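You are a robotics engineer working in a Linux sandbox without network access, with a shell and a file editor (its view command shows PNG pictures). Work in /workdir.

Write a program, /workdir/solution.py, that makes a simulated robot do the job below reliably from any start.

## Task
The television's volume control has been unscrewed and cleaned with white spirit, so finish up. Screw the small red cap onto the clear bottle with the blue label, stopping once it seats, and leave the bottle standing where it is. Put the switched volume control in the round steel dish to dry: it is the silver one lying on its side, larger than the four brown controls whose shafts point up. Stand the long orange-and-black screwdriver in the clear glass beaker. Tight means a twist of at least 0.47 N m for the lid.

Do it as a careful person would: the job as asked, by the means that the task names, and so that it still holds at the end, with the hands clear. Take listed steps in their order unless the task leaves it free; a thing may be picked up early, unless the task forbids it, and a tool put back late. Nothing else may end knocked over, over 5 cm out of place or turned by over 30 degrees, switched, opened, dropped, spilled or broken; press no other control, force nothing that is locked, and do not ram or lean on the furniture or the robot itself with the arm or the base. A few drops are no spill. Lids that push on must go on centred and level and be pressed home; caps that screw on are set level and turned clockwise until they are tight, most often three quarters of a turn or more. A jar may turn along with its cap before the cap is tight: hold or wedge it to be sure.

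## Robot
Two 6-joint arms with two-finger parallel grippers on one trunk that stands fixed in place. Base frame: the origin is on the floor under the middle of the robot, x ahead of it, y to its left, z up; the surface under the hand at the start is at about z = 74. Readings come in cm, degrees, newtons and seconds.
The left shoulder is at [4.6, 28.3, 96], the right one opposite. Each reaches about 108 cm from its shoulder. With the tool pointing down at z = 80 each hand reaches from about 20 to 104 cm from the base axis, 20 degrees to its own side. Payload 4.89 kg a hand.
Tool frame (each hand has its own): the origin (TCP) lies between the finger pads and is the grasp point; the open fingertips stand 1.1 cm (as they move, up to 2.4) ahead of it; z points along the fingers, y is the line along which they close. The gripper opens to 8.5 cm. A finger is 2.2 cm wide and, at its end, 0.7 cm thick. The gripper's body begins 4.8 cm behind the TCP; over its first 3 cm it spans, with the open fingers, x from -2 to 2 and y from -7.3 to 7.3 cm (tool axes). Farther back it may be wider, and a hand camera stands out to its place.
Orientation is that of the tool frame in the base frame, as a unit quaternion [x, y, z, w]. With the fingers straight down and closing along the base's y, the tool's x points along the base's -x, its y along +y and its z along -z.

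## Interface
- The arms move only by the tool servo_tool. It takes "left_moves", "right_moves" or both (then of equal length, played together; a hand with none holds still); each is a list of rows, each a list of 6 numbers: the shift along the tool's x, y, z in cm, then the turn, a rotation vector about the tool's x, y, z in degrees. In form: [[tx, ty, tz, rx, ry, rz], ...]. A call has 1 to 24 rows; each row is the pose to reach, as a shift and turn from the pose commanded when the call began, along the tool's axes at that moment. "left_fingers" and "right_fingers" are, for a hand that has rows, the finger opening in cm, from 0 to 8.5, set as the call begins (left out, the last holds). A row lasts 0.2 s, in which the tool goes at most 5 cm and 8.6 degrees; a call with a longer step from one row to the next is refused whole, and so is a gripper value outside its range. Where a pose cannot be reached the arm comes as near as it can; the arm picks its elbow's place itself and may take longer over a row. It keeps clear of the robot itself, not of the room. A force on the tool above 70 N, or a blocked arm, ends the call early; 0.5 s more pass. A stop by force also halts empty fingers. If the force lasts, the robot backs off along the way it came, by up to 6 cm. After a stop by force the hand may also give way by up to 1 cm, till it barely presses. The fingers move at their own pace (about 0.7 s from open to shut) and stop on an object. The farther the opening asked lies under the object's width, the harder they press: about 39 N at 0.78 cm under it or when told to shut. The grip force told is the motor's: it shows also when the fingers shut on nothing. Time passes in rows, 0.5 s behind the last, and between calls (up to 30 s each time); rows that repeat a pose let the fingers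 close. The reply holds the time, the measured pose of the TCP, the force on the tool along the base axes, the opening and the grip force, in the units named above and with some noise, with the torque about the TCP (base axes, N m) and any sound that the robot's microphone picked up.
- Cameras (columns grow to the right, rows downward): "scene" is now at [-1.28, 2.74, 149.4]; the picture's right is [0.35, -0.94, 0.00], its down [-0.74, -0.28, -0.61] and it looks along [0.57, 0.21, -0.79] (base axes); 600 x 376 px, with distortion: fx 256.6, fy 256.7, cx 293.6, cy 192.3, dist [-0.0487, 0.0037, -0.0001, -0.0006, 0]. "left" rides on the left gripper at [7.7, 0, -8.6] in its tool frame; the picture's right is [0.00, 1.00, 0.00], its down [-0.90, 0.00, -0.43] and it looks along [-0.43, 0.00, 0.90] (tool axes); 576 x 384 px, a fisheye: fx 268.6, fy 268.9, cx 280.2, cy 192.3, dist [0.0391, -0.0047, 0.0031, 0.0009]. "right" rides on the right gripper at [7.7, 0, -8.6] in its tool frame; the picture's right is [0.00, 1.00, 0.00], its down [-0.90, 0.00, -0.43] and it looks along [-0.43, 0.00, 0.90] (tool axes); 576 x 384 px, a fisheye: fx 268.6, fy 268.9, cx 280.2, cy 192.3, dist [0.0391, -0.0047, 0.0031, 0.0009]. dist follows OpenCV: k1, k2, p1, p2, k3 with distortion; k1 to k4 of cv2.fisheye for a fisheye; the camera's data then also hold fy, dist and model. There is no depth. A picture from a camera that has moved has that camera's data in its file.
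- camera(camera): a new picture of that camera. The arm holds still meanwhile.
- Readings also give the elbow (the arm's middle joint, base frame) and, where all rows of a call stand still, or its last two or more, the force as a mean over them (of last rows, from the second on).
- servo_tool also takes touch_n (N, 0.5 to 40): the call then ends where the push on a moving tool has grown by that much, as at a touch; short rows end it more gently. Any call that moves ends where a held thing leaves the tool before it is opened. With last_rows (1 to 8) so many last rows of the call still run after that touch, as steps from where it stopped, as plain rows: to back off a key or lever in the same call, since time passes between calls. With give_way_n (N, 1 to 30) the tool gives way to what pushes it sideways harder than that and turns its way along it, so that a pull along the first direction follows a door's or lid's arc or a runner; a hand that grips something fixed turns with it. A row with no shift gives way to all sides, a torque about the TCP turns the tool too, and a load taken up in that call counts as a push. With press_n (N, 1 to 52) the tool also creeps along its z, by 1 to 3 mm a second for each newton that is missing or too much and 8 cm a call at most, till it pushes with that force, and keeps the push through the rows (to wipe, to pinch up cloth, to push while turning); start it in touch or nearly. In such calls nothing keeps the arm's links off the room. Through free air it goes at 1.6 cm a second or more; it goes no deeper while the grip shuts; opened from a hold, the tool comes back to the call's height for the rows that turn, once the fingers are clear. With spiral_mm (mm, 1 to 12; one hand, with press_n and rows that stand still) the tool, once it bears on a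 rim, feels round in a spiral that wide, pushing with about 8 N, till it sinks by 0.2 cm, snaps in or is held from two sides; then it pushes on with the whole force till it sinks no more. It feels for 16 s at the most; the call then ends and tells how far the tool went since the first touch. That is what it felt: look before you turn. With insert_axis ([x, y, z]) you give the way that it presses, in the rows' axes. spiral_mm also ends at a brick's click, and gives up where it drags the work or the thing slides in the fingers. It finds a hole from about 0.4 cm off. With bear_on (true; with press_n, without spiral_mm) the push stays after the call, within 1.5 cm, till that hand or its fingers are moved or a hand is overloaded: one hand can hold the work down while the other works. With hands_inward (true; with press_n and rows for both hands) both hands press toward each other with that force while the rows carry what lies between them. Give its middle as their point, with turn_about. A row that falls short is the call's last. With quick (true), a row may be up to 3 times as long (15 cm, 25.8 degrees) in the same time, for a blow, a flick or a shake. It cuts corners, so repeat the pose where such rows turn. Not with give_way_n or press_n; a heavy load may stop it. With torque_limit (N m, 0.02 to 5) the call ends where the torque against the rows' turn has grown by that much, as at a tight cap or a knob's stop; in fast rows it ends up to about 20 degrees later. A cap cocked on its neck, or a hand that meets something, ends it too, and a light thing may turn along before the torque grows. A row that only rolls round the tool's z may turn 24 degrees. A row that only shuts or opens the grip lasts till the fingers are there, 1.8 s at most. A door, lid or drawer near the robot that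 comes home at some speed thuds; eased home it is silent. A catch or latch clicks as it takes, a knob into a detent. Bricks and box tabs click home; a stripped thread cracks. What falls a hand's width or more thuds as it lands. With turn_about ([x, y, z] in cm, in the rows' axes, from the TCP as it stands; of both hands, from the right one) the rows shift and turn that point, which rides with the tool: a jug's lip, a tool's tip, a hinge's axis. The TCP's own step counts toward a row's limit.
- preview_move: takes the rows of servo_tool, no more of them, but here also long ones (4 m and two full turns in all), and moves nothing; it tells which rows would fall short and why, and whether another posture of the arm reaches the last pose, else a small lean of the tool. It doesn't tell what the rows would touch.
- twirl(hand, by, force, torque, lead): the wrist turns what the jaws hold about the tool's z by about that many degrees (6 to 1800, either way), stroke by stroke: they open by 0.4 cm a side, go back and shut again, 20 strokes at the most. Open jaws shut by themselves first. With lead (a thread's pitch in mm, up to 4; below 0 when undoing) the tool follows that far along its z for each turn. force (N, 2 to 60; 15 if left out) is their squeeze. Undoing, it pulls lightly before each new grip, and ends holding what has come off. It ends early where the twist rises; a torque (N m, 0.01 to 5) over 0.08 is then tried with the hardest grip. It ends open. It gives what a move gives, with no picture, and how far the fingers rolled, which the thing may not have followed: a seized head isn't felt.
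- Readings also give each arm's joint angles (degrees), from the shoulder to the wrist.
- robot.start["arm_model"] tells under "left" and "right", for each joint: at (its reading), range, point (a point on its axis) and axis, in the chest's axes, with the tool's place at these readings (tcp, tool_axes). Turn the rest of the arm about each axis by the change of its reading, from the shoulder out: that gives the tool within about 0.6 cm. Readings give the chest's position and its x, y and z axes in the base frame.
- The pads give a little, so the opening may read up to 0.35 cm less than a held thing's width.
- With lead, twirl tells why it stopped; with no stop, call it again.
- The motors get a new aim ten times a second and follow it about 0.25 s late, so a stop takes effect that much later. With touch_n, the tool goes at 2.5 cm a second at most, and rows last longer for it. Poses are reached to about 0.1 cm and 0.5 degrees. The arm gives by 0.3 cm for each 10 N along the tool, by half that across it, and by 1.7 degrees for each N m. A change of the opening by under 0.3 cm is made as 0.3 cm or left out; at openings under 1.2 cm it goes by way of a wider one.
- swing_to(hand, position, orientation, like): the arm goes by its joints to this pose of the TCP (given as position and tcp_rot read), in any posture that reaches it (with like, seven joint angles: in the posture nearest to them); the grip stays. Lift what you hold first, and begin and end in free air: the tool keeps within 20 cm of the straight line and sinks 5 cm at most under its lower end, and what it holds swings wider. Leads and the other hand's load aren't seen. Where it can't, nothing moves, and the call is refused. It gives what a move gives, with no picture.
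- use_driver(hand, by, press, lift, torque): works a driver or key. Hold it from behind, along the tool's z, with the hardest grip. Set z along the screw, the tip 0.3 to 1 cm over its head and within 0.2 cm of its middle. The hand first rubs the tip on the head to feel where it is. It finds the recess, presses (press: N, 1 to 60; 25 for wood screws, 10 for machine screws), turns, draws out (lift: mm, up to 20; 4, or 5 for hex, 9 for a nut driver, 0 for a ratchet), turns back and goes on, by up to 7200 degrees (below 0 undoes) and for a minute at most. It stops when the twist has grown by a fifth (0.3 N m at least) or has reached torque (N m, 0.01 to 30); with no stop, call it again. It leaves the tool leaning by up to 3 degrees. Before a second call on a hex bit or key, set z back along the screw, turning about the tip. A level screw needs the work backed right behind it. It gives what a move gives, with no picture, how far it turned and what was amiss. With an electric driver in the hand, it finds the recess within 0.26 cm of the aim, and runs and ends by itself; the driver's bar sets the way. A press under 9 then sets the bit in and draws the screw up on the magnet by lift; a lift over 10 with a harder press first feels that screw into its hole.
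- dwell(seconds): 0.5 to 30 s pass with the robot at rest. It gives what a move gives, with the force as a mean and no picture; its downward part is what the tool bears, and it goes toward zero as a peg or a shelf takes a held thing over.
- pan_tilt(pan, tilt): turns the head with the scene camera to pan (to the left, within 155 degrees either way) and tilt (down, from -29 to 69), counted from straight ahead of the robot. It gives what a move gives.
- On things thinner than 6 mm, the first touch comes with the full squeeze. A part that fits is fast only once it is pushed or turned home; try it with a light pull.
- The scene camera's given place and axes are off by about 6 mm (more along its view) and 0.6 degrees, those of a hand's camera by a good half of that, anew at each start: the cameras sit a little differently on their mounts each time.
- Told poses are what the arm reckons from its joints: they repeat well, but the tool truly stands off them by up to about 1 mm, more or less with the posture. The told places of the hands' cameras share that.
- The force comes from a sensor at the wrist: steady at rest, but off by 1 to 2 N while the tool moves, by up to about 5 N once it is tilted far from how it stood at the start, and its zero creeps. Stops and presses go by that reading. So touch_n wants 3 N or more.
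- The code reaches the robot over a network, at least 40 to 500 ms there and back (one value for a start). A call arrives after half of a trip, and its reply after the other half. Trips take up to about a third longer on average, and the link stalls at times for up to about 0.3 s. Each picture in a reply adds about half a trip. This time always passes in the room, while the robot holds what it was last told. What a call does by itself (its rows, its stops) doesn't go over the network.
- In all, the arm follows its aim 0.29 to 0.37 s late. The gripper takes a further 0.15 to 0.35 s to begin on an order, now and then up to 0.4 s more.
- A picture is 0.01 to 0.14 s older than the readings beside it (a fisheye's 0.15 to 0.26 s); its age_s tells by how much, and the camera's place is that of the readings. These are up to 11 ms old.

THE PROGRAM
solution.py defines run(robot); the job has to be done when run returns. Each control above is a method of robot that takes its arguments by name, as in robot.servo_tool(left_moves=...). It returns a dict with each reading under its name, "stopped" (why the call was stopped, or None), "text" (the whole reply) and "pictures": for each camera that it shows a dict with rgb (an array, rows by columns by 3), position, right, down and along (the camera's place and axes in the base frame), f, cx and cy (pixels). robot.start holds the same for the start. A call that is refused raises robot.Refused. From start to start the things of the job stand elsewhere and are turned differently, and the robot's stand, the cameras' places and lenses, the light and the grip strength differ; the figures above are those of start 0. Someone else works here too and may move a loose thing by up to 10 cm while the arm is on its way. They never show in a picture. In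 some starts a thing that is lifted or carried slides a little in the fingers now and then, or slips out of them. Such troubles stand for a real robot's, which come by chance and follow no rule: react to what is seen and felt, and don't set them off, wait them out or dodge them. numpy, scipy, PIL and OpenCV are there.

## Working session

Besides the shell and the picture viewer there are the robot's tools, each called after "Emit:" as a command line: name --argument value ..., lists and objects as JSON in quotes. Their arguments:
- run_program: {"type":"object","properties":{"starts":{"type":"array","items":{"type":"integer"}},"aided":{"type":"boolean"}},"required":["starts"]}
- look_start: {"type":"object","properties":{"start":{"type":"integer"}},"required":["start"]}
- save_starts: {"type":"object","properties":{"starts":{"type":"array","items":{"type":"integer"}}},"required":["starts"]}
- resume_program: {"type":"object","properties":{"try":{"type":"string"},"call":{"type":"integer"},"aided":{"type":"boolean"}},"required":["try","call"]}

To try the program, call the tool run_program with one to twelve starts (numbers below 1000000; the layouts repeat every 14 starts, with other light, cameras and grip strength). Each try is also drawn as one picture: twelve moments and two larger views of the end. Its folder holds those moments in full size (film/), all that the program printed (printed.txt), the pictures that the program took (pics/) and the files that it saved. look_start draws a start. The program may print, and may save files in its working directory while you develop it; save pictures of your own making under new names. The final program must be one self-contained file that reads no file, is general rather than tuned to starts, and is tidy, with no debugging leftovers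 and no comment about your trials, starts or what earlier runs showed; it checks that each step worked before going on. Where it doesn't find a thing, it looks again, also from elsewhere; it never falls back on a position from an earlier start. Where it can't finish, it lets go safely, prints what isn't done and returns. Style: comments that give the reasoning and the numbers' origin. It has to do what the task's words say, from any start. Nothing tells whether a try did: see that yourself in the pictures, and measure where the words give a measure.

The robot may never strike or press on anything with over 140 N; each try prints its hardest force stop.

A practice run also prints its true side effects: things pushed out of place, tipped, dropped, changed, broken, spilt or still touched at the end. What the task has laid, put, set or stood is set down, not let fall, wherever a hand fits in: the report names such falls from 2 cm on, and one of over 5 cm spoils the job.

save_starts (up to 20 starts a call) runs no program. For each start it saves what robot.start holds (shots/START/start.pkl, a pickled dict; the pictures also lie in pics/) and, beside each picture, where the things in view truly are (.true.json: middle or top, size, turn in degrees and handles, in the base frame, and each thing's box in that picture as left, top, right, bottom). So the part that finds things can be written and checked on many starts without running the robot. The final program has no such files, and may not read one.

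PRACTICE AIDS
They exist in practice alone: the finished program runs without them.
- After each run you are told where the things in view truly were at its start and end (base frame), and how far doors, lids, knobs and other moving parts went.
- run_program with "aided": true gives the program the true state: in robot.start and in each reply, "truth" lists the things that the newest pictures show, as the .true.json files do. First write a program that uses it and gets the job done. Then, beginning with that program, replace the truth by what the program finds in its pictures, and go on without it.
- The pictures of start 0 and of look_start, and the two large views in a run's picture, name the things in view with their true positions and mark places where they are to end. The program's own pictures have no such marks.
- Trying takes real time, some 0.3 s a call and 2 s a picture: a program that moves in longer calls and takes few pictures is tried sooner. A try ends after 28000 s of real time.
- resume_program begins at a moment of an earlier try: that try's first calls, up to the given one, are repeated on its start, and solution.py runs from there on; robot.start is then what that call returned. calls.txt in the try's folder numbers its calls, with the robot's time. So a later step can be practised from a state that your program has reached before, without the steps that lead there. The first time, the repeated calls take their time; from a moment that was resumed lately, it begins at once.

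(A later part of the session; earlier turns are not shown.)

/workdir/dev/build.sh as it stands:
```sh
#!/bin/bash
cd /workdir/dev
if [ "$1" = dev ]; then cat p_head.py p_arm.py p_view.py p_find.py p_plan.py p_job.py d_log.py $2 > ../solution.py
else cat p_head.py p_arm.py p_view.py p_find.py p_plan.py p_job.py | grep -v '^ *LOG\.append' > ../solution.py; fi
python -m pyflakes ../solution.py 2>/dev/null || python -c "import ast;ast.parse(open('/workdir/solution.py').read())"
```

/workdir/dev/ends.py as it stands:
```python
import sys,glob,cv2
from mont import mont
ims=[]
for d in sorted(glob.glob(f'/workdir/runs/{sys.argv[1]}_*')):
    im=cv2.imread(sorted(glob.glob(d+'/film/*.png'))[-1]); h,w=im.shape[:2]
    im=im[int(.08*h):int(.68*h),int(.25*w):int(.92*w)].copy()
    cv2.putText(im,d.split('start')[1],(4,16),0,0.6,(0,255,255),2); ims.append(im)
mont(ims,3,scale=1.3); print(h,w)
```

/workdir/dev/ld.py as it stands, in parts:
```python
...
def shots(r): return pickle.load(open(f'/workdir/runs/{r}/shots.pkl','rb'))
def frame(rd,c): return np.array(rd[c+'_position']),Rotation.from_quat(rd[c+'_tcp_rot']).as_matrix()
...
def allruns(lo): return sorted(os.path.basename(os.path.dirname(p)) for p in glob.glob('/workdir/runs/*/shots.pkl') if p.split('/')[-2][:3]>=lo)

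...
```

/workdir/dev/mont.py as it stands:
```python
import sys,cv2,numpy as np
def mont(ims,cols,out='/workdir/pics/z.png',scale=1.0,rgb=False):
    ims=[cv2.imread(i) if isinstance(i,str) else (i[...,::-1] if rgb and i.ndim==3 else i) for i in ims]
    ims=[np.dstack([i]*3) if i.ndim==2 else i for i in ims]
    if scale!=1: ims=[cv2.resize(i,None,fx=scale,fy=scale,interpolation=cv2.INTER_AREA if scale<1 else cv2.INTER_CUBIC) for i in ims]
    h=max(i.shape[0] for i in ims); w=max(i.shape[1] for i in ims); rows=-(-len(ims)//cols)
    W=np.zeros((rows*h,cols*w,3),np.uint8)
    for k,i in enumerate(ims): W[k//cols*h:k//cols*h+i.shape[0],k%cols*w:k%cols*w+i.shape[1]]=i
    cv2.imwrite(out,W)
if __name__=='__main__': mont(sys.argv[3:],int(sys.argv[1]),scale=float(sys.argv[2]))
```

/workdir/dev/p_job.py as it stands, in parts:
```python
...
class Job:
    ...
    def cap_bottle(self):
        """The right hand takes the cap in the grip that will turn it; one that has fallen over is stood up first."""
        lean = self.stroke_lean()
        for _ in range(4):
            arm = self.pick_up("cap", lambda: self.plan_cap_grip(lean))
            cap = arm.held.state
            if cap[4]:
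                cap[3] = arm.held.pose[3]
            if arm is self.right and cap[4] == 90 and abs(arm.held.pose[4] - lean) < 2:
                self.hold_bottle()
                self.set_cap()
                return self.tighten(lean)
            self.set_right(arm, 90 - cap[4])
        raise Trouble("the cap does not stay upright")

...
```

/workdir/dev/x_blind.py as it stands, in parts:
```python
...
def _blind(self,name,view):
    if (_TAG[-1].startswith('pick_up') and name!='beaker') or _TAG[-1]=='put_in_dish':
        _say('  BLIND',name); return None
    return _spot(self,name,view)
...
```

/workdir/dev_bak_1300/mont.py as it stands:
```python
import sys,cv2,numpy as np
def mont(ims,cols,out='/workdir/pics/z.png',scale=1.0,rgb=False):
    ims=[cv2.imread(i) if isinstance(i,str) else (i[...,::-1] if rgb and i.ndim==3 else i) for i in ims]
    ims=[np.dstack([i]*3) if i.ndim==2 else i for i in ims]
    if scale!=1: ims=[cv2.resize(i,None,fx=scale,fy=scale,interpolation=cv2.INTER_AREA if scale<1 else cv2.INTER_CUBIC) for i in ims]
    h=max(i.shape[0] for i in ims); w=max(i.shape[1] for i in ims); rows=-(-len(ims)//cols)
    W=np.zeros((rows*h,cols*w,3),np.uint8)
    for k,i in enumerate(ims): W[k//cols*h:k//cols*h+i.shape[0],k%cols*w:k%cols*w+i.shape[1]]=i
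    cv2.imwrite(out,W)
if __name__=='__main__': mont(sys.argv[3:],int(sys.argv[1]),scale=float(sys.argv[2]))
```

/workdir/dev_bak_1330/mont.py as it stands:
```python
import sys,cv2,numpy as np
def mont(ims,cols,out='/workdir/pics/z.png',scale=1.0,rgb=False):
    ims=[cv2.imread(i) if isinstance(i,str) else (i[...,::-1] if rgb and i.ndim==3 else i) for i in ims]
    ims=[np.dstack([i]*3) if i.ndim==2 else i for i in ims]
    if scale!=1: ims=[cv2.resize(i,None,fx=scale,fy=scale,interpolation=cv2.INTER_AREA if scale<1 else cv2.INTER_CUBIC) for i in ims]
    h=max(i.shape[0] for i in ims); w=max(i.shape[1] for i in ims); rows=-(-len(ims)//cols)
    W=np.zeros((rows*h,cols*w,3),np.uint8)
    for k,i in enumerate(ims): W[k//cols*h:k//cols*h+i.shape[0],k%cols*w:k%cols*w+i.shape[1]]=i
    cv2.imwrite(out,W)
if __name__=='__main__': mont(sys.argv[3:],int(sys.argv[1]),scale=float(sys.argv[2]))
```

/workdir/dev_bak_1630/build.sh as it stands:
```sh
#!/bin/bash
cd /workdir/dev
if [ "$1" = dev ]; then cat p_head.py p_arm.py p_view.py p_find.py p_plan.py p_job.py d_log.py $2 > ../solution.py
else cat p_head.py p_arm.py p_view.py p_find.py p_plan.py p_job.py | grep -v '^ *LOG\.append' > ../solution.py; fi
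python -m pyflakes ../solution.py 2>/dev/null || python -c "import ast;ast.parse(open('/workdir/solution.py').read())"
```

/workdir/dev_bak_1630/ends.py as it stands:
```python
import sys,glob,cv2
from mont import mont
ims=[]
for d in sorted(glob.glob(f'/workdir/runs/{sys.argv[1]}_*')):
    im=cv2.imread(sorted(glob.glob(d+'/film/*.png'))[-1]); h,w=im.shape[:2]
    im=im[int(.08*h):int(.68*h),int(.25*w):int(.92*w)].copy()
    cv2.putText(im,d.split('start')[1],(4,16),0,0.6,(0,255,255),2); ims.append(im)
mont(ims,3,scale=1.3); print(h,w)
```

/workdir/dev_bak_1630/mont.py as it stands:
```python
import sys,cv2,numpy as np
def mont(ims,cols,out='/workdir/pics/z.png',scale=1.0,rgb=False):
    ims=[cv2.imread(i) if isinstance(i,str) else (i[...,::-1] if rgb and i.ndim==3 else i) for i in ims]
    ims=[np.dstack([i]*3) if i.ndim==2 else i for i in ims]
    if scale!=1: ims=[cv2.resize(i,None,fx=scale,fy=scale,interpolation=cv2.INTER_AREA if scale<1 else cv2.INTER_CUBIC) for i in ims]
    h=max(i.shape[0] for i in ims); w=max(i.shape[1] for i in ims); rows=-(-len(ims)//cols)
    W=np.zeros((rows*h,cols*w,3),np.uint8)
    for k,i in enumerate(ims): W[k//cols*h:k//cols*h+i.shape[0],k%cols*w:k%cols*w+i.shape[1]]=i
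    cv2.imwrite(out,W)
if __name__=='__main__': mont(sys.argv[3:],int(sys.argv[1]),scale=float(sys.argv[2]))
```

Emit:
run_program --starts '[52,66,80,10]' --aided true

```text
start 52: the program ran to its end; ended at 213 s after 87 calls; force stops 0; side effects: switch pot tipped; switched volume control was let fall 4 cm into its place; picture: runs/040_start52/film.png
truly, at the start (base frame, cm): white spirit bottle middle [79.8, -2.7, 86.1], turned 171.0 degrees; switched volume control middle [94.9, 3.7, 75.2], turned 78.0 degrees; steel parts dish middle [70.2, 33.6, 76.1], turned 179.0 degrees; cross screwdriver middle [61.1, -11.6, 75.5], turned 100.0 degrees; lab beaker middle [70.9, -44.0, 78.7], turned 37.0 degrees
truly, at the end (base frame, cm): white spirit bottle middle [79.8, -2.7, 86.1], turned 171.0 degrees; switched volume control middle [91.0, -3.7, 75.1], turned 178.0 degrees; steel parts dish middle [70.2, 33.6, 76.1], turned 179.0 degrees; cross screwdriver middle [61.1, -11.6, 75.5], turned 100.0 degrees; lab beaker middle [70.9, -44.0, 78.7], turned 37.0 degrees
truly, parts that move: meter range dial turns from 0 (shut) to 180 (open) degrees: 0 at the start, 0 to 0 on the way, 0 at the end; temperature dial turns from 0 (shut) to 270 (open) degrees: 0 at the start, 0 to 0 on the way, 0 at the end; black tuning shaft turns from 0 (shut) to 270 (open) degrees: -0 at the start, -0 to -0 on the way, -0 at the end; nylon tuning sleeve turns from 0 (shut) to 300 (open) degrees: -0 at the start, -0 to -0 on the way, -0 at the end; 50K control shaft turns from 0 (shut) to 280 (open) degrees: 0 at the start, 0 to 0 on the way, 0 at the end; 250K control shaft turns from 0 (shut) to 280 (open) degrees: 0 at the start, 0 to 0 on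 the way, 0 at the end; volume shaft turns from 0 (shut) to 300 (open) degrees: 0 at the start, 0 to 0 on the way, 0 at the end; 1M control shaft turns from 0 (shut) to 280 (open) degrees: 0 at the start, 0 to 0 on the way, 0 at the end
-50: gap 3.60 rel [-0.52  0.04  1.61] -> [-0.54  0.06  1.59] want [-0.48 -0.03  1.64] tilt 0
40: the control slipped out of the fingers
 212.6 end cpu 31 pics 22

start 66: the program ran to its end; ended at 478 s after 233 calls; force stops 0; side effects: none; picture: runs/040_start66/film.png
truly, at the start (base frame, cm): white spirit bottle middle [79.8, -2.7, 86.1], turned 171.0 degrees; switched volume control middle [94.9, 3.7, 75.2], turned 78.0 degrees; steel parts dish middle [70.2, 33.6, 76.1], turned 179.0 degrees; cross screwdriver middle [61.1, -11.6, 75.5], turned 100.0 degrees; lab beaker middle [70.8, -44.0, 78.7], turned 37.0 degrees; lid middle [75.0, 5.0, 75.1], turned -90.0 degrees
truly, at the end (base frame, cm): white spirit bottle middle [79.8, -2.7, 86.1], turned 171.0 degrees; switched volume control middle [90.9, 1.6, 75.2], turned -26.0 degrees; steel parts dish middle [70.2, 33.6, 76.1], turned 179.0 degrees; cross screwdriver middle [61.1, -11.6, 75.5], turned 100.0 degrees; lab beaker middle [70.8, -44.0, 78.7], turned 37.0 degrees
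truly, parts that move: meter range dial turns from 0 (shut) to 180 (open) degrees: 0 at the start, 0 to 0 on the way, 0 at the end; temperature dial turns from 0 (shut) to 270 (open) degrees: 0 at the start, 0 to 0 on the way, 0 at the end; black tuning shaft turns from 0 (shut) to 270 (open) degrees: -0 at the start, -0 to -0 on the way, -0 at the end; nylon tuning sleeve turns from 0 (shut) to 300 (open) degrees: -0 at the start, -0 to -0 on the way, -0 at the end; 50K control shaft turns from 0 (shut) to 280 (open) degrees: 0 at the start, 0 to 0 on the way, 0 at the end; 250K control shaft turns from 0 (shut) to 280 (open) degrees: 0 at the start, 0 to 0 on the way, 0 at the end; volume shaft turns from 0 (shut) to 300 (open) degrees: 0 at the start, 0 to 0 on the way, 0 at the end; 1M control shaft turns from 0 (shut) to 280 (open) degrees: 0 at the start, 0 to 0 on the way, 0 at the end
-50: the control slipped out of the fingers
40: gap 3.59 rel [ 0.22 -0.01  1.64] -> [ 0.21 -0.02  1.71] want [ 0.36 -0.    1.62] tilt 1
-50: the right arm has no clear way
40: the control slipped out of the fingers
-50: gap 3.59 rel [-0.55  0.02  1.67] -> [-0.47  0.07  1.7 ] want [-0.53 -0.03  1.68] tilt 0
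-50: the control slipped out of the fingers
40: the right arm has no clear way
 478.3 end cpu 101 pics 60

start 80: the program ran to its end; ended at 385 s after 188 calls; force stops 0; side effects: none; picture: runs/040_start80/film.png
truly, at the start (base frame, cm): white spirit bottle middle [79.8, -2.7, 86.1], turned 171.0 degrees; switched volume control middle [94.9, 3.7, 75.2], turned 78.0 degrees; steel parts dish middle [70.2, 33.6, 76.1], turned 179.0 degrees; cross screwdriver middle [61.1, -11.6, 75.5], turned 100.0 degrees; lab beaker middle [70.8, -44.0, 78.7], turned 37.0 degrees
truly, at the end (base frame, cm): white spirit bottle middle [79.8, -2.7, 86.1], turned 171.0 degrees; switched volume control middle [95.3, 3.7, 75.2], turned 76.0 degrees; steel parts dish middle [70.2, 33.6, 76.1], turned 179.0 degrees; cross screwdriver middle [61.1, -11.6, 75.5], turned 100.0 degrees; volume shaft middle [95.4, 6.7, 75.2], turned to -0.0 degrees (shut 0.0, open 300.0); small electrolytic capacitor middle [95.8, 12.6, 74.3], turned -55.0 degrees; small electrolytic capacitor middle [96.6, 13.6, 74.3], turned -56.0 degrees; orange-white-red resistor middle [90.7, 12.7, 74.2], turned -62.0 degrees; 1M control shaft middle [104.8, 11.7, 76.4], turned to 0.0 degrees (shut 0.0, open 280.0); brown-red-red resistor middle [92.5, 13.5, 74.2], turned -60.0 degrees; red-red-brown resistor middle [93.4, 13.8, 74.2], turned -62.0 degrees; brown-black-brown resistor middle [91.6, 13.3, 74.2], turned -60.0 degrees; four-lug terminal strip middle [101.2, 12.4, 74.3], turned -139.0 degrees; rotary potentiometer middle [104.5, 12.1, 74.9], turned 126.0 degrees; six-lug terminal strip middle [100.6, 15.0, 74.3], turned -135.0 degrees; 500R control shaft middle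 [107.6, 12.9, 76.5], turned to 0.0 degrees (shut 0.0, open 280.0)
truly, parts that move: meter range dial turns from 0 (shut) to 180 (open) degrees: 0 at the start, 0 to 0 on the way, 0 at the end; temperature dial turns from 0 (shut) to 270 (open) degrees: 0 at the start, 0 to 0 on the way, 0 at the end; black tuning shaft turns from 0 (shut) to 270 (open) degrees: -0 at the start, -0 to -0 on the way, -0 at the end; nylon tuning sleeve turns from 0 (shut) to 300 (open) degrees: -0 at the start, -0 to -0 on the way, -0 at the end; 1M control shaft turns from 0 (shut) to 280 (open) degrees: 0 at the start, 0 to 0 on the way, 0 at the end; volume shaft turns from 0 (shut) to 300 (open) degrees: 0 at the start, 0 to 0 on the way, -0 at the end; 500R control shaft turns from 0 (shut) to 280 (open) degrees: 0 at the start, 0 to 0 on the way, 0 at the end
-50: gap 3.60 rel [-0.3  -0.    1.65] -> [-0.29  0.05  1.64] want [-0.38 -0.    1.6 ] tilt 0
40: gap 3.60 rel [0.26 0.01 1.69] -> [0.31 0.01 1.75] want [0.38 0.04 1.69] tilt 1
-50: gap 3.60 rel [-0.4   0.02  1.53] -> [-0.32  0.03  1.58] want [-0.41 -0.01  1.56] tilt 1
40: gap 3.60 rel [ 0.23 -0.    1.74] -> [ 0.28 -0.02  1.71] want [ 0.36 -0.02  1.68] tilt 1
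-50: gap 3.60 rel [-0.41 -0.01  1.65] -> [-0.41 -0.01  1.58] want [-0.46 -0.    1.55] tilt 0
40: gap 3.60 rel [ 0.31 -0.01  1.76] -> [ 0.31 -0.02  1.76] want [ 0.42 -0.04  1.71] tilt 0
-50: gap 3.60 rel [-0.36  0.07  1.61] -> [-0.37  0.04  1.62] want [-0.44  0.06  1.55] tilt 1
40: gap 3.60 rel [ 0.35 -0.03  1.78] -> [0.34 0.02 1.74] want [ 0.45 -0.02  1.67] tilt 0
 384.5 end cpu 35 pics 38

start 10: the program ran to its end; ended at 464 s after 194 calls; force stops 0; side effects: none; picture: runs/040_start10/film.png
truly, at the start (base frame, cm): white spirit bottle middle [79.8, -2.7, 86.1], turned 171.0 degrees; switched volume control middle [94.9, 3.7, 75.2], turned 78.0 degrees; steel parts dish middle [70.2, 33.6, 76.1], turned 179.0 degrees; cross screwdriver middle [61.1, -11.6, 75.5], turned 100.0 degrees; lab beaker middle [70.8, -44.0, 78.7], turned 37.0 degrees; lid middle [75.0, 5.0, 75.1], turned -90.0 degrees
truly, at the end (base frame, cm): white spirit bottle middle [79.8, -2.7, 86.1], turned 171.0 degrees; switched volume control middle [95.1, 3.9, 75.2], turned 78.0 degrees; steel parts dish middle [70.2, 33.6, 76.1], turned 179.0 degrees; cross screwdriver middle [61.1, -11.6, 75.5], turned 100.0 degrees; volume shaft middle [95.1, 6.9, 75.2], turned to 0.0 degrees (shut 0.0, open 300.0); small electrolytic capacitor middle [95.8, 12.6, 74.3], turned -55.0 degrees; small electrolytic capacitor middle [96.6, 13.6, 74.3], turned -56.0 degrees; orange-white-red resistor middle [90.7, 12.7, 74.2], turned -62.0 degrees; brown-red-red resistor middle [92.5, 13.5, 74.2], turned -60.0 degrees; red-red-brown resistor middle [93.4, 13.8, 74.2], turned -62.0 degrees; brown-black-brown resistor middle [91.6, 13.3, 74.2], turned -60.0 degrees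; 1M control shaft middle [104.8, 11.7, 76.4], turned to 0.0 degrees (shut 0.0, open 280.0); four-lug terminal strip middle [101.2, 12.4, 74.3], turned -139.0 degrees; rotary potentiometer middle [104.5, 12.1, 74.9], turned 126.0 degrees; six-lug terminal strip middle [100.6, 15.0, 74.3], turned -135.0 degrees; 500R control shaft middle [107.6, 12.9, 76.5], turned to 0.0 degrees (shut 0.0, open 280.0)
truly, parts that move: meter range dial turns from 0 (shut) to 180 (open) degrees: 0 at the start, 0 to 0 on the way, 0 at the end; temperature dial turns from 0 (shut) to 270 (open) degrees: 0 at the start, 0 to 0 on the way, 0 at the end; soldering station switch turns from 0 (shut) to 24 (open) degrees: -0 at the start, -0 to -0 on the way, -0 at the end; black tuning shaft turns from 0 (shut) to 270 (open) degrees: -0 at the start, -0 to -0 on the way, -0 at the end; nylon tuning sleeve turns from 0 (shut) to 300 (open) degrees: -0 at the start, -0 to -0 on the way, -0 at the end; 50K control shaft turns from 0 (shut) to 280 (open) degrees: 0 at the start, 0 to 0 on the way, 0 at the end; 250K control shaft turns from 0 (shut) to 280 (open) degrees: 0 at the start, 0 to 0 on the way, 0 at the end; volume shaft turns from 0 (shut) to 300 (open) degrees: 0 at the start, 0 to 0 on the way, 0 at the end
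-50: gap 3.60 rel [-0.43  0.03  1.65] -> [-0.44  0.06  1.71] want [-0.49 -0.02  1.61] tilt 1
40: gap 3.60 rel [ 0.3  -0.    1.61] -> [0.3  0.   1.58] want [ 0.32 -0.07  1.63] tilt 0
-50: gap 3.60 rel [-0.46  0.01  1.66] -> [-0.49  0.07  1.61] want [-0.5   0.04  1.59] tilt 0
40: gap 3.60 rel [ 0.34 -0.05  1.63] -> [0.31 0.02 1.7 ] want [ 0.36 -0.02  1.68] tilt 1
-50: gap 3.60 rel [-0.37 -0.02  1.67] -> [-0.42 -0.    1.64] want [-0.45 -0.08  1.62] tilt 1
40: gap 3.60 rel [ 0.26 -0.04  1.69] -> [0.29 0.05 1.73] want [ 0.37 -0.01  1.69] tilt 1
-50: gap 3.60 rel [-0.35  0.06  1.57] -> [-0.3   0.05  1.61] want [-0.4   0.02  1.54] tilt 0
40: gap 3.60 rel [ 0.38 -0.04  1.61] -> [0.31 0.03 1.58] want [ 0.42 -0.03  1.59] tilt 0
 463.6 end cpu 42 pics 40
```

```bash
cd /workdir/dev; cat > t77.py <<'E'
from ld import *
want={'control':'put_in_dish','cap':'hold_bottle','screwdriver':'watch'}
R={n:[] for n in want}
for r in allruns('014'):
    try: S=shots(r)
    except Exception: continue
    prev=None
    for s in S:
        if len(s)>6:
            for side,n,state in s[6]:
                if s[0]==want[n] and prev!=s[0] and n in s[4]:
                    p,A=frame(s[3],side); t=s[4][n]; c=np.array(t['handles'][0] if n=='screwdriver' else t['centre'])
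                    d=(c-state[:3]); 
                    if np.linalg.norm(d)<4: R[n].append((r[4:].replace('start','')+'/'+r[:3],d@A,(c-p)@A,np.degrees(np.arccos(-A[2,2])),t.get('tilt')))
        prev=s[0]
for n in R:
    D=np.array([x[1] for x in R[n]]); med=np.median(D,0); print(n,len(D),'median',med,'depth',np.median([x[2] for x in R[n]],0))
    for x in R[n]:
        if np.linalg.norm((x[1]-med)[[0,2]])>0.3: print('   ',x[0],x[1]-med,'rel',x[2],'lean',round(x[3]),'tilt',x[4])
E
python t77.py
```

```text
control 57 median [-0.08 -0.03  0.01] depth [-0.   -0.01  1.41]
    62/026 [0.12 0.   0.31] rel [ 0.24 -0.01  1.95] lean 20 tilt 2
    59/032 [-0.4  -0.85  0.2 ] rel [-0.21 -0.33  1.65] lean 30 tilt 0
    72/032 [ 0.59  1.31 -0.29] rel [0.85 0.35 1.22] lean 30 tilt 2
    73/032 [-0.75 -1.16  0.49] rel [-0.58 -0.27  1.96] lean 30 tilt 2
    100/034 [ 0.55  1.08 -0.29] rel [0.83 0.19 1.21] lean 30 tilt 0
    85/034 [0.21 0.09 0.64] rel [ 0.37 -0.01  2.37] lean 30 tilt 5
    96/034 [-0.71 -0.35  0.45] rel [-0.6  -0.08  1.99] lean 20 tilt 1
    129/039 [-0.46 -0.76  0.27] rel [-0.26 -0.31  1.7 ] lean 30 tilt 0
cap 68 median [-0.07  0.    0.  ] depth [0.37 0.01 1.6 ]
    46/014 [ 0.24 -0.05 -0.19] rel [0.63 0.01 1.42] lean 25 tilt 178
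    44/022 [-0.04  0.08 -0.46] rel [0.37 0.05 1.12] lean 25 tilt 2
    52/022 [-0.02  0.05 -0.31] rel [0.41 0.03 1.34] lean 25 tilt 4
    55/022 [-0.07  0.09 -0.73] rel [0.3  0.04 0.89] lean 25 tilt 9
    72/032 [ 0.02  0.02 -0.38] rel [ 0.38 -0.    1.35] lean 25 tilt 0
    100/034 [-0.06  0.03 -0.39] rel [0.32 0.03 1.25] lean 25 tilt 0
    101/034 [-0.03  0.05 -0.4 ] rel [ 0.24 -0.    1.23] lean 25 tilt 7
screwdriver 98 median [ 0.01 -0.03 -0.02] depth [-0.12 -0.    1.45]
```

```bash
cd /workdir/dev; ./build.sh; python unused.py; grep -c LOG ../solution.py; awk 'length>120' ../solution.py; diff ../solution_038.py ../solution.py; cp ../solution.py ../solution_041.py
```

```text
def unused run
undefined set()
0
745a746,755
> def best_rim(views, sheet, score, top):
>     """The state of the vessel whose rim scores best; seen from above it scores over 0.55, chance edges under 0.4."""
>     if len(views) == 1:
>         # In one close picture a partly hidden rim may score only 0.35 and chance edges 0.5, so the last known
>         # place, the sheet's middle, is given the benefit, and none counts beyond a move of about 10 cm.
>         moved = np.linalg.norm(sheet.xy - sheet.middle, axis=-1)
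>         score = np.where(moved < 1.5, score + 0.17, score * (score > 0.52) * (moved < 11.5))
>     return next((np.array([*place, top, 0, 90]) for place in sheet.peaks(score, 0.47, 1)), None)
> 
> 
747,749c757
<     """A rim of the dish's size; it scores over 0.55, chance edges under 0.4."""
<     score = rim_score(views, sheet, DISH_RADIUS, DISH_TOP)
<     return next((np.array([*place, DISH_TOP, 0, 90]) for place in sheet.peaks(score, 0.45, 1)), None)
---
>     return best_rim(views, sheet, rim_score(views, sheet, DISH_RADIUS, DISH_TOP), DISH_TOP)
753c761
<     """Of the glass only the rim shows well; it scores over 0.55."""
---
>     """Of the glass only the rim shows well."""
758,763c766
<     else:
<         # In one slanting picture a partly hidden rim may score only 0.35 and chance edges up to 0.5, so the last
<         # known place, the sheet's middle, is given the benefit, and none counts beyond a move of about 10 cm.
<         moved = np.linalg.norm(sheet.xy - sheet.middle, axis=-1)
<         score = np.where(moved < 1.5, score + 0.17, score * (score > 0.52) * (moved < 11.5))
<     return next((np.array([*place, BEAKER_TOP, 0, 90]) for place in sheet.peaks(score, 0.47, 1)), None)
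---
>     return best_rim(views, sheet, score, BEAKER_TOP)
1296a1300
>         hidden = False
1305,1306c1309,1310
<             state = self.spot(name, view)
<             if state is None:
---
>             if self.spot(name, view) is None and not hidden:
>                 # If a look from elsewhere finds it unmoved, it is only hidden from above this grip.
1307a1312
>                 hidden = apart(self.places[name], planned) < 1
1308a1314
>             state, hidden = self.places[name], False
1656a1663
>             # Fingers and load may hide the rim from their own camera; then the other hand looks.
1660c1667
<             elif apart(self.places["dish"], dish) < 2:
---
>             if apart(self.places["dish"], dish) < 2:
```

Emit:
run_program --starts '[133,134,135,136,137,138,139,140,141,142,143,144]' --aided false

```text
start 133: the program ran to its end; ended at 386 s after 210 calls; force stops 0; side effects: none; picture: runs/041_start133/film.png
truly, at the start (base frame, cm): white spirit bottle middle [84.9, -9.0, 86.1], turned -12.0 degrees; switched volume control middle [79.8, 5.6, 75.2], turned 35.0 degrees; steel parts dish middle [67.4, 31.4, 76.1], turned 103.0 degrees; cross screwdriver middle [54.7, -22.6, 75.5], turned -71.0 degrees; lab beaker middle [69.8, -11.8, 78.7], turned -162.0 degrees
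truly, at the end (base frame, cm): white spirit bottle middle [84.9, -9.2, 86.1], turned -11.0 degrees; switched volume control middle [67.6, 31.5, 76.6], turned 35.0 degrees; steel parts dish middle [67.4, 31.4, 76.1], turned 103.0 degrees; cross screwdriver middle [71.2, -11.3, 83.6], turned -167.0 degrees; lab beaker middle [69.8, -11.8, 78.7], turned -162.0 degrees
truly, parts that move: meter range dial turns from 0 (shut) to 180 (open) degrees: 0 at the start, 0 to 0 on the way, 0 at the end; temperature dial turns from 0 (shut) to 270 (open) degrees: 0 at the start, 0 to 0 on the way, 0 at the end; soldering station switch turns from 0 (shut) to 24 (open) degrees: -0 at the start, -0 to -0 on the way, -0 at the end; volume shaft turns from 0 (shut) to 300 (open) degrees: 0 at the start, 0 to 0 on the way, 0 at the end; black tuning shaft turns from 0 (shut) to 270 (open) degrees: -0 at the start, -0 to -0 on the way, -0 at the end; nylon tuning sleeve turns from 0 (shut) to 300 (open) degrees: -0 at the start, -0 to -0 on the way, -0 at the end; 1M control shaft turns from 0 (shut) to 280 (open) degrees: 0 at the start, 0 to 0 on the way, 0 at the end; 50K control shaft turns from 0 (shut) to 280 (open) degrees: 0 at the start, 0 to 0 on the way, 0 at the end

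start 134: the program ran to its end; ended at 419 s after 199 calls; force stops 0; side effects: none; picture: runs/041_start134/film.png
truly, at the start (base frame, cm): white spirit bottle middle [81.2, -9.7, 86.1], turned -161.0 degrees; switched volume control middle [93.8, 3.1, 75.2], turned 155.0 degrees; steel parts dish middle [59.6, 23.6, 76.1], turned 107.0 degrees; cross screwdriver middle [63.5, -33.6, 75.5], turned 67.0 degrees; lab beaker middle [47.4, -32.9, 78.7], turned 19.0 degrees; lid middle [65.0, 5.0, 75.1], turned -90.0 degrees
truly, at the end (base frame, cm): white spirit bottle middle [81.2, -9.8, 86.1], turned -158.0 degrees; switched volume control middle [59.6, 23.5, 76.6], turned 156.0 degrees; steel parts dish middle [59.6, 23.6, 76.1], turned 107.0 degrees; cross screwdriver middle [49.6, -33.3, 83.9], turned 154.0 degrees; lab beaker middle [47.4, -32.9, 78.7], turned 19.0 degrees; volume shaft middle [56.7, 24.2, 76.6], turned to 0.0 degrees (shut 0.0, open 300.0); lid middle [81.2, -9.8, 97.6], turned 31.0 degrees
truly, parts that move: soldering station switch turns from 0 (shut) to 24 (open) degrees: -0 at the start, -0 to -0 on the way, -0 at the end; temperature dial turns from 0 (shut) to 270 (open) degrees: 0 at the start, 0 to 0 on the way, 0 at the end; meter range dial turns from 0 (shut) to 180 (open) degrees: 0 at the start, 0 to 0 on the way, 0 at the end; nylon tuning sleeve turns from 0 (shut) to 300 (open) degrees: -0 at the start, -0 to -0 on the way, -0 at the end; black tuning shaft turns from 0 (shut) to 270 (open) degrees: -0 at the start, -0 to -0 on the way, -0 at the end; volume shaft turns from 0 (shut) to 300 (open) degrees: 0 at the start, 0 to 0 on the way, 0 at the end; 1M control shaft turns from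 0 (shut) to 280 (open) degrees: 0 at the start, 0 to 0 on the way, 0 at the end; channel shaft turns from 0 (shut) to 330 (open) degrees: 0 at the start, 0 to 0 on the way, 0 at the end

start 135: the program ran to its end; ended at 382 s after 199 calls; force stops 0; side effects: none; picture: runs/041_start135/film.png
truly, at the start (base frame, cm): white spirit bottle middle [91.9, -1.7, 86.1], turned 126.0 degrees; switched volume control middle [80.4, 17.9, 75.2], turned -2.0 degrees; steel parts dish middle [55.8, 27.5, 76.1], turned -4.0 degrees; cross screwdriver middle [53.8, -2.3, 75.5], turned 121.0 degrees; lab beaker middle [58.4, -21.8, 78.7], turned -127.0 degrees
truly, at the end (base frame, cm): white spirit bottle middle [92.1, -1.8, 86.1], turned 124.0 degrees; switched volume control middle [55.8, 27.6, 76.6], turned -67.0 degrees; steel parts dish middle [55.8, 27.5, 76.1], turned -4.0 degrees; cross screwdriver middle [59.8, -21.9, 83.7], turned -173.0 degrees; lab beaker middle [58.4, -21.8, 78.7], turned -127.0 degrees; volume shaft middle [57.5, 25.2, 76.6], turned to 0.1 degrees (shut 0.0, open 300.0)
truly, parts that move: soldering station switch turns from 0 (shut) to 24 (open) degrees: -0 at the start, -0 to -0 on the way, -0 at the end; meter range dial turns from 0 (shut) to 180 (open) degrees: 0 at the start, 0 to 0 on the way, 0 at the end; temperature dial turns from 0 (shut) to 270 (open) degrees: 0 at the start, 0 to 0 on the way, 0 at the end; volume shaft turns from 0 (shut) to 300 (open) degrees: 0 at the start, 0 to 0.3 on the way, 0.1 at the end; black tuning shaft turns from 0 (shut) to 270 (open) degrees: -0 at the start, -0 to -0 on the way, -0 at the end; nylon tuning sleeve turns from 0 (shut) to 300 (open)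 degrees: -0 at the start, -0 to -0 on the way, -0 at the end; 50K control shaft turns from 0 (shut) to 280 (open) degrees: 0 at the start, 0 to 0 on the way, 0 at the end; channel shaft turns from 0 (shut) to 330 (open) degrees: 0 at the start, 0 to 0 on the way, 0 at the end

start 136: the program ran to its end; ended at 493 s after 230 calls; force stops 0; side effects: none; picture: runs/041_start136/film.png
truly, at the start (base frame, cm): white spirit bottle middle [79.8, -2.7, 86.1], turned 171.0 degrees; switched volume control middle [94.9, 3.7, 75.2], turned 78.0 degrees; steel parts dish middle [70.2, 33.6, 76.1], turned 179.0 degrees; cross screwdriver middle [61.1, -11.6, 75.5], turned 100.0 degrees; lab beaker middle [70.9, -44.0, 78.7], turned 37.0 degrees
truly, at the end (base frame, cm): white spirit bottle middle [80.0, -2.7, 86.1], turned 173.0 degrees; switched volume control middle [70.4, 34.0, 76.6], turned 78.0 degrees; steel parts dish middle [70.2, 33.6, 76.1], turned 179.0 degrees; cross screwdriver middle [72.9, -44.0, 83.9], turned 164.0 degrees; lab beaker middle [70.9, -44.0, 78.7], turned 37.0 degrees
truly, parts that move: meter range dial turns from 0 (shut) to 180 (open) degrees: 0 at the start, 0 to 0 on the way, 0 at the end; temperature dial turns from 0 (shut) to 270 (open) degrees: 0 at the start, 0 to 0 on the way, 0 at the end; black tuning shaft turns from 0 (shut) to 270 (open) degrees: -0 at the start, -0 to -0 on the way, -0 at the end; nylon tuning sleeve turns from 0 (shut) to 300 (open) degrees: -0 at the start, -0 to -0 on the way, -0 at the end; volume shaft turns from 0 (shut) to 300 (open) degrees: 0 at the start, 0 to 0 on the way, 0 at the end; 50K control shaft turns from 0 (shut) to 280 (open) degrees: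 0 at the start, 0 to 0 on the way, 0 at the end; 250K control shaft turns from 0 (shut) to 280 (open) degrees: 0 at the start, 0 to 0 on the way, 0 at the end; 1M control shaft turns from 0 (shut) to 280 (open) degrees: 0 at the start, 0 to 0 on the way, 0 at the end
Trouble: the screwdriver slipped out of the fingers.

start 137: the program ran to its end; ended at 856 s after 364 calls; force stops 0; side effects: none; picture: runs/041_start137/film.png
truly, at the start (base frame, cm): white spirit bottle middle [89.4, -9.1, 86.1], turned 90.0 degrees; switched volume control middle [86.3, 5.1, 75.2], turned -16.0 degrees; steel parts dish middle [70.3, 20.1, 76.1], turned 17.0 degrees; cross screwdriver middle [68.4, -34.1, 75.5], turned -177.0 degrees; lab beaker middle [66.4, -7.5, 78.7], turned -145.0 degrees
truly, at the end (base frame, cm): white spirit bottle middle [89.4, -9.3, 86.1], turned 90.0 degrees; switched volume control middle [70.6, 20.0, 76.6], turned 3.0 degrees; steel parts dish middle [70.3, 20.1, 76.1], turned 17.0 degrees; cross screwdriver middle [69.0, -6.8, 83.6], turned -165.0 degrees; lab beaker middle [66.4, -7.5, 78.7], turned -145.0 degrees
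truly, parts that move: volume shaft turns from 0 (shut) to 300 (open) degrees: 0 at the start, 0 to 0.1 on the way, 0 at the end; meter range dial turns from 0 (shut) to 180 (open) degrees: 0 at the start, 0 to 0 on the way, 0 at the end; temperature dial turns from 0 (shut) to 270 (open) degrees: 0 at the start, 0 to 0 on the way, 0 at the end; soldering station switch turns from 0 (shut) to 24 (open) degrees: -0 at the start, -0 to -0 on the way, -0 at the end; black tuning shaft turns from 0 (shut) to 270 (open) degrees: -0 at the start, -0 to -0 on the way, -0 at the end; nylon tuning sleeve turns from 0 (shut) to 300 (open) degrees: -0 at the start, -0 to -0 on the way, -0 at the end; 50K control shaft turns from 0 (shut) to 280 (open) degrees: 0 at the start, 0 to 0 on the way, 0 at the end; 250K control shaft turns from 0 (shut) to 280 (open) degrees: 0 at the start, 0 to 0 on the way, 0 at the end
Trouble: the control slipped out of the fingers.
Trouble: the control slipped out of the fingers.
Trouble: the control slipped out of the fingers.
Trouble: the screwdriver slipped out of the fingers.

start 138: the program ran to its end; ended at 416 s after 194 calls; force stops 0; side effects: none; picture: runs/041_start138/film.png
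truly, at the start (base frame, cm): white spirit bottle middle [91.4, -8.4, 86.1], turned -58.0 degrees; switched volume control middle [84.7, 4.5, 75.2], turned -27.0 degrees; steel parts dish middle [59.1, 37.2, 76.1], turned -90.0 degrees; cross screwdriver middle [72.8, -3.4, 75.5], turned 0.0 degrees; lab beaker middle [56.9, -20.0, 78.7], turned -141.0 degrees
truly, at the end (base frame, cm): white spirit bottle middle [91.5, -8.4, 86.1], turned -59.0 degrees; switched volume control middle [59.1, 37.1, 76.6], turned -34.0 degrees; steel parts dish middle [59.1, 37.2, 76.1], turned -90.0 degrees; cross screwdriver middle [58.3, -19.6, 83.7], turned -165.0 degrees; lab beaker middle [56.9, -20.0, 78.7], turned -141.0 degrees; volume shaft middle [61.8, 36.0, 76.6], turned to 0.0 degrees (shut 0.0, open 300.0)
truly, parts that move: soldering station switch turns from 0 (shut) to 24 (open) degrees: -0 at the start, -0 to -0 on the way, -0 at the end; volume shaft turns from 0 (shut) to 300 (open) degrees: 0 at the start, 0 to 0 on the way, 0 at the end; meter range dial turns from 0 (shut) to 180 (open) degrees: 0 at the start, 0 to 0 on the way, 0 at the end; temperature dial turns from 0 (shut) to 270 (open) degrees: 0 at the start, 0 to 0 on the way, 0 at the end; black tuning shaft turns from 0 (shut) to 270 (open) degrees: -0 at the start, -0 to -0 on the way, -0 at the end; nylon tuning sleeve turns from 0 (shut) to 300 (open) degrees: -0 at the start, -0 to -0 on the way, -0 at the end; 1M control shaft turns from 0 (shut) to 280 (open) degrees: 0 at the start, 0 to 0 on the way, 0 at the end; 50K control shaft turns from 0 (shut) to 280 (open) degrees: 0 at the start, 0 to 0 on the way, 0 at the end

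start 139: the program ran to its end; ended at 365 s after 176 calls; force stops 0; side effects: none; picture: runs/041_start139/film.png
truly, at the start (base frame, cm): white spirit bottle middle [88.5, -5.3, 86.1], turned -49.0 degrees; switched volume control middle [85.6, 8.1, 75.2], turned -126.0 degrees; steel parts dish middle [64.5, 20.4, 76.1], turned -31.0 degrees; cross screwdriver middle [60.4, -12.2, 75.5], turned 38.0 degrees; lab beaker middle [76.0, -4.0, 78.7], turned -8.0 degrees
truly, at the end (base frame, cm): white spirit bottle middle [88.5, -5.3, 86.1], turned -50.0 degrees; switched volume control middle [64.6, 20.1, 76.6], turned -125.0 degrees; steel parts dish middle [64.5, 20.4, 76.1], turned -31.0 degrees; cross screwdriver middle [77.6, -3.6, 83.7], turned -180.0 degrees; lab beaker middle [76.0, -4.0, 78.7], turned -8.0 degrees; volume shaft middle [63.4, 17.4, 76.6], turned to 0.0 degrees (shut 0.0, open 300.0)
truly, parts that move: meter range dial turns from 0 (shut) to 180 (open) degrees: 0 at the start, 0 to 0 on the way, 0 at the end; temperature dial turns from 0 (shut) to 270 (open) degrees: 0 at the start, 0 to 0 on the way, 0 at the end; volume shaft turns from 0 (shut) to 300 (open) degrees: 0 at the start, 0 to 0 on the way, 0 at the end; black tuning shaft turns from 0 (shut) to 270 (open) degrees: -0 at the start, -0 to -0 on the way, -0 at the end; nylon tuning sleeve turns from 0 (shut) to 300 (open) degrees: -0 at the start, -0 to -0 on the way, -0 at the end; 1M control shaft turns from 0 (shut) to 280 (open) degrees: 0 at the start, 0 to 0 on the way, 0 at the end; 50K control shaft turns from 0 (shut) to 280 (open) degrees: 0 at the start, 0 to 0 on the way, 0 at the end; 250K control shaft turns from 0 (shut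) to 280 (open) degrees: 0 at the start, 0 to 0 on the way, 0 at the end

start 140: the program ran to its end; ended at 396 s after 182 calls; force stops 0; side effects: none; picture: runs/041_start140/film.png
truly, at the start (base frame, cm): white spirit bottle middle [87.2, -12.2, 86.1], turned 24.0 degrees; switched volume control middle [79.4, 8.9, 75.2], turned -129.0 degrees; steel parts dish middle [62.7, 25.1, 76.1], turned -175.0 degrees; cross screwdriver middle [57.9, -10.6, 75.5], turned 96.0 degrees; lab beaker middle [73.8, -13.6, 78.7], turned 88.0 degrees; lid middle [70.0, 5.0, 75.1], turned -90.0 degrees
truly, at the end (base frame, cm): white spirit bottle middle [87.3, -12.2, 86.1], turned 25.0 degrees; switched volume control middle [62.9, 25.1, 76.6], turned -129.0 degrees; steel parts dish middle [62.7, 25.1, 76.1], turned -175.0 degrees; cross screwdriver middle [75.2, -13.1, 83.7], turned -168.0 degrees; lab beaker middle [73.8, -13.6, 78.7], turned 88.0 degrees
truly, parts that move: soldering station switch turns from 0 (shut) to 24 (open) degrees: -0 at the start, -0 to -0 on the way, -0 at the end; volume shaft turns from 0 (shut) to 300 (open) degrees: 0 at the start, 0 to 0 on the way, 0 at the end; meter range dial turns from 0 (shut) to 180 (open) degrees: 0 at the start, 0 to 0 on the way, 0 at the end; temperature dial turns from 0 (shut) to 270 (open) degrees: 0 at the start, 0 to 0 on the way, 0 at the end; black tuning shaft turns from 0 (shut) to 270 (open) degrees: -0 at the start, -0 to -0 on the way, -0 at the end; nylon tuning sleeve turns from 0 (shut) to 300 (open) degrees: -0 at the start, -0 to -0 on the way, -0 at the end; 1M control shaft turns from 0 (shut) to 280 (open) degrees: 0 at the start, 0 to 0 on the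 way, 0 at the end; 50K control shaft turns from 0 (shut) to 280 (open) degrees: 0 at the start, 0 to 0 on the way, 0 at the end

start 141: the program ran to its end; ended at 888 s after 399 calls; force stops 0; side effects: spirit/cap on the floor; picture: runs/041_start141/film.png
truly, at the start (base frame, cm): white spirit bottle middle [87.5, -5.9, 86.1], turned -145.0 degrees; switched volume control middle [97.3, 4.5, 75.2], turned -58.0 degrees; steel parts dish middle [55.8, 28.7, 76.1], turned -167.0 degrees; cross screwdriver middle [62.4, -7.6, 75.5], turned -73.0 degrees; lab beaker middle [69.0, -36.8, 78.7], turned 94.0 degrees
truly, at the end (base frame, cm): white spirit bottle middle [87.5, -5.9, 86.1], turned -145.0 degrees; switched volume control middle [55.8, 28.6, 76.6], turned -58.0 degrees; steel parts dish middle [55.8, 28.7, 76.1], turned -167.0 degrees; cross screwdriver middle [71.0, -36.5, 83.9], turned 171.0 degrees; lab beaker middle [69.0, -36.8, 78.7], turned 94.0 degrees; volume shaft middle [57.9, 26.5, 76.6], turned to 0.0 degrees (shut 0.0, open 300.0)
truly, parts that move: soldering station switch turns from 0 (shut) to 24 (open) degrees: -0 at the start, -0 to -0 on the way, -0 at the end; meter range dial turns from 0 (shut) to 180 (open) degrees: 0 at the start, 0 to 0 on the way, 0 at the end; temperature dial turns from 0 (shut) to 270 (open) degrees: 0 at the start, 0 to 0 on the way, 0 at the end; nylon tuning sleeve turns from 0 (shut) to 300 (open) degrees: -0 at the start, -0 to -0 on the way, -0 at the end; volume shaft turns from 0 (shut) to 300 (open) degrees: 0 at the start, 0 to 0 on the way, 0 at the end; 1M control shaft turns from 0 (shut) to 280 (open) degrees: 0 at the start, 0 to 0 on the way,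 0 at the end; 50K control shaft turns from 0 (shut) to 280 (open) degrees: 0 at the start, 0 to 0 on the way, 0 at the end; 250K control shaft turns from 0 (shut) to 280 (open) degrees: 0 at the start, 0 to 0 on the way, 0 at the end
Trouble: the cap slipped out of the fingers.
Trouble: the cap has not been seen.
Trouble: the cap has not been seen.
Trouble: the cap has not been seen.
Trouble: the cap has not been seen.
Trouble: the cap has not been seen.
Trouble: the cap has not been seen.
Trouble: the cap has not been seen.
Trouble: the cap has not been seen.
Trouble: the cap has not been seen.
Trouble: the cap has not been seen.
Trouble: the cap has not been seen.
Not done: screw the cap on, since the cap has not been seen.

start 142: the program ran to its end; ended at 1304 s after 575 calls; force stops 0; side effects: none; picture: runs/041_start142/film.png
truly, at the start (base frame, cm): white spirit bottle middle [88.9, -3.3, 86.1], turned -51.0 degrees; switched volume control middle [103.2, 8.8, 75.2], turned 82.0 degrees; steel parts dish middle [56.1, 38.5, 76.1], turned -86.0 degrees; cross screwdriver middle [57.0, 7.2, 75.5], turned 152.0 degrees; lab beaker middle [73.1, 1.6, 78.7], turned -163.0 degrees
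truly, at the end (base frame, cm): white spirit bottle middle [88.9, -3.4, 86.1], turned -51.0 degrees; switched volume control middle [56.0, 38.5, 76.6], turned 170.0 degrees; steel parts dish middle [56.1, 38.5, 76.1], turned -86.0 degrees; cross screwdriver middle [74.5, 2.0, 83.6], turned -156.0 degrees; lab beaker middle [73.1, 1.6, 78.7], turned -162.0 degrees; volume shaft middle [53.0, 38.5, 76.6], turned to 0.0 degrees (shut 0.0, open 300.0)
truly, parts that move: soldering station switch turns from 0 (shut) to 24 (open) degrees: -0 at the start, -0 to -0 on the way, -0 at the end; meter range dial turns from 0 (shut) to 180 (open) degrees: 0 at the start, 0 to 0 on the way, 0 at the end; temperature dial turns from 0 (shut) to 270 (open) degrees: 0 at the start, 0 to 0 on the way, 0 at the end; nylon tuning sleeve turns from 0 (shut) to 300 (open) degrees: -0 at the start, -0 to -0 on the way, -0 at the end; channel shaft turns from 0 (shut) to 330 (open) degrees: 0 at the start, 0 to 0 on the way, 0 at the end; 500R control shaft turns from 0 (shut) to 280 (open) degrees: 0 at the start, 0 to 0 on the way, 0 at the end; 1M control shaft turns from 0 (shut) to 280 (open) degrees: 0 at the start, 0 to 0 on the way, 0 at the end; volume shaft turns from 0 (shut) to 300 (open) degrees: 0 at the start, 0 to 0 on the way, 0 at the end
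Trouble: the control slipped out of the fingers.
Trouble: the control slipped out of the fingers.
Trouble: the control slipped out of the fingers.
Trouble: the control slipped out of the fingers.
Trouble: the control slipped out of the fingers.
Trouble: the control slipped out of the fingers.
Trouble: the control slipped out of the fingers.

start 143: the program ran to its end; ended at 416 s after 198 calls; force stops 0; side effects: none; picture: runs/041_start143/film.png
truly, at the start (base frame, cm): white spirit bottle middle [80.7, -6.5, 86.1], turned 136.0 degrees; steel parts dish middle [59.5, 16.6, 76.1], turned -127.0 degrees; cross screwdriver middle [53.9, -15.7, 75.5], turned 42.0 degrees; lab beaker middle [66.2, -38.8, 78.7], turned 158.0 degrees
truly, at the end (base frame, cm): white spirit bottle middle [80.9, -6.4, 86.1], turned 137.0 degrees; switched volume control middle [59.5, 17.8, 76.6], turned 73.0 degrees; steel parts dish middle [59.5, 16.6, 76.1], turned -127.0 degrees; cross screwdriver middle [67.5, -39.2, 83.6], turned 172.0 degrees; lab beaker middle [66.2, -38.8, 78.7], turned 158.0 degrees
truly, parts that move: soldering station switch turns from 0 (shut) to 24 (open) degrees: -0 at the start, -0 to -0 on the way, -0 at the end; temperature dial turns from 0 (shut) to 270 (open) degrees: 0 at the start, 0 to 0 on the way, 0 at the end; meter range dial turns from 0 (shut) to 180 (open) degrees: 0 at the start, 0 to 0 on the way, 0 at the end; nylon tuning sleeve turns from 0 (shut) to 300 (open) degrees: -0 at the start, -0 to -0 on the way, -0 at the end; black tuning shaft turns from 0 (shut) to 270 (open) degrees: -0 at the start, -0 to -0 on the way, -0 at the end; 1M control shaft turns from 0 (shut) to 280 (open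) degrees: 0 at the start, 0 to 0 on the way, 0 at the end; 50K control shaft turns from 0 (shut) to 280 (open) degrees: 0 at the start, 0 to 0 on the way, 0 at the end; 500R control shaft turns from 0 (shut) to 280 (open) degrees: 0 at the start, 0 to 0 on the way, 0 at the end

start 144: the program ran to its end; ended at 405 s after 178 calls; force stops 0; side effects: none; picture: runs/041_start144/film.png
truly, at the start (base frame, cm): white spirit bottle middle [88.5, -15.8, 86.1], turned 179.0 degrees; switched volume control middle [98.4, 0.5, 75.2], turned -108.0 degrees; steel parts dish middle [59.6, 27.1, 76.1], turned 91.0 degrees; cross screwdriver middle [68.3, -18.2, 75.5], turned 177.0 degrees; lab beaker middle [63.9, -32.1, 78.7], turned -127.0 degrees
truly, at the end (base frame, cm): white spirit bottle middle [88.4, -15.9, 86.1], turned 179.0 degrees; switched volume control middle [59.9, 26.9, 76.6], turned -108.0 degrees; steel parts dish middle [59.6, 27.1, 76.1], turned 91.0 degrees; cross screwdriver middle [65.7, -32.0, 83.9], turned 175.0 degrees; lab beaker middle [63.9, -32.1, 78.7], turned -126.0 degrees
truly, parts that move: soldering station switch turns from 0 (shut) to 24 (open) degrees: -0 at the start, -0 to -0 on the way, -0 at the end; meter range dial turns from 0 (shut) to 180 (open) degrees: 0 at the start, 0 to 0 on the way, 0 at the end; temperature dial turns from 0 (shut) to 270 (open) degrees: 0 at the start, 0 to 0 on the way, 0 at the end; black tuning shaft turns from 0 (shut) to 270 (open) degrees: -0 at the start, -0 to -0 on the way, -0 at the end; nylon tuning sleeve turns from 0 (shut) to 300 (open) degrees: -0 at the start, -0 to -0 on the way, -0 at the end; 50K control shaft turns from 0 (shut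) to 280 (open) degrees: 0 at the start, 0 to 0 on the way, 0 at the end; channel shaft turns from 0 (shut) to 330 (open) degrees: 0 at the start, 0 to 0 on the way, 0 at the end; 250K control shaft turns from 0 (shut) to 280 (open) degrees: 0 at the start, 0 to 0 on the way, 0 at the end
```

```bash
cd /workdir/dev; python ends.py 041; sed -n 30,45p ../runs/041_start141/calls.txt | tr '\n' ';'; ls ../runs/041_start141/film
```

```text
400 640
30 63.6 s camera;31 70.5 s servo_tool;32 74.8 s servo_tool;33 76.2 s dwell;34 76.5 s camera;35 78.0 s servo_tool;36 83.2 s servo_tool;37 85.5 s servo_tool;38 88.1 s servo_tool;39 91.2 s servo_tool;40 93.1 s dwell;41 95.3 s servo_tool;42 98.9 s servo_tool;43 102.4 s servo_tool;44 103.7 s dwell;45 104.0 s camera;00_0s.png
01_26s.png
02_83s.png
03_113s.png
04_156s.png
05_194s.png
06_282s.png
07_358s.png
08_459s.png
09_576s.png
10_799s.png
11_888s.png
```

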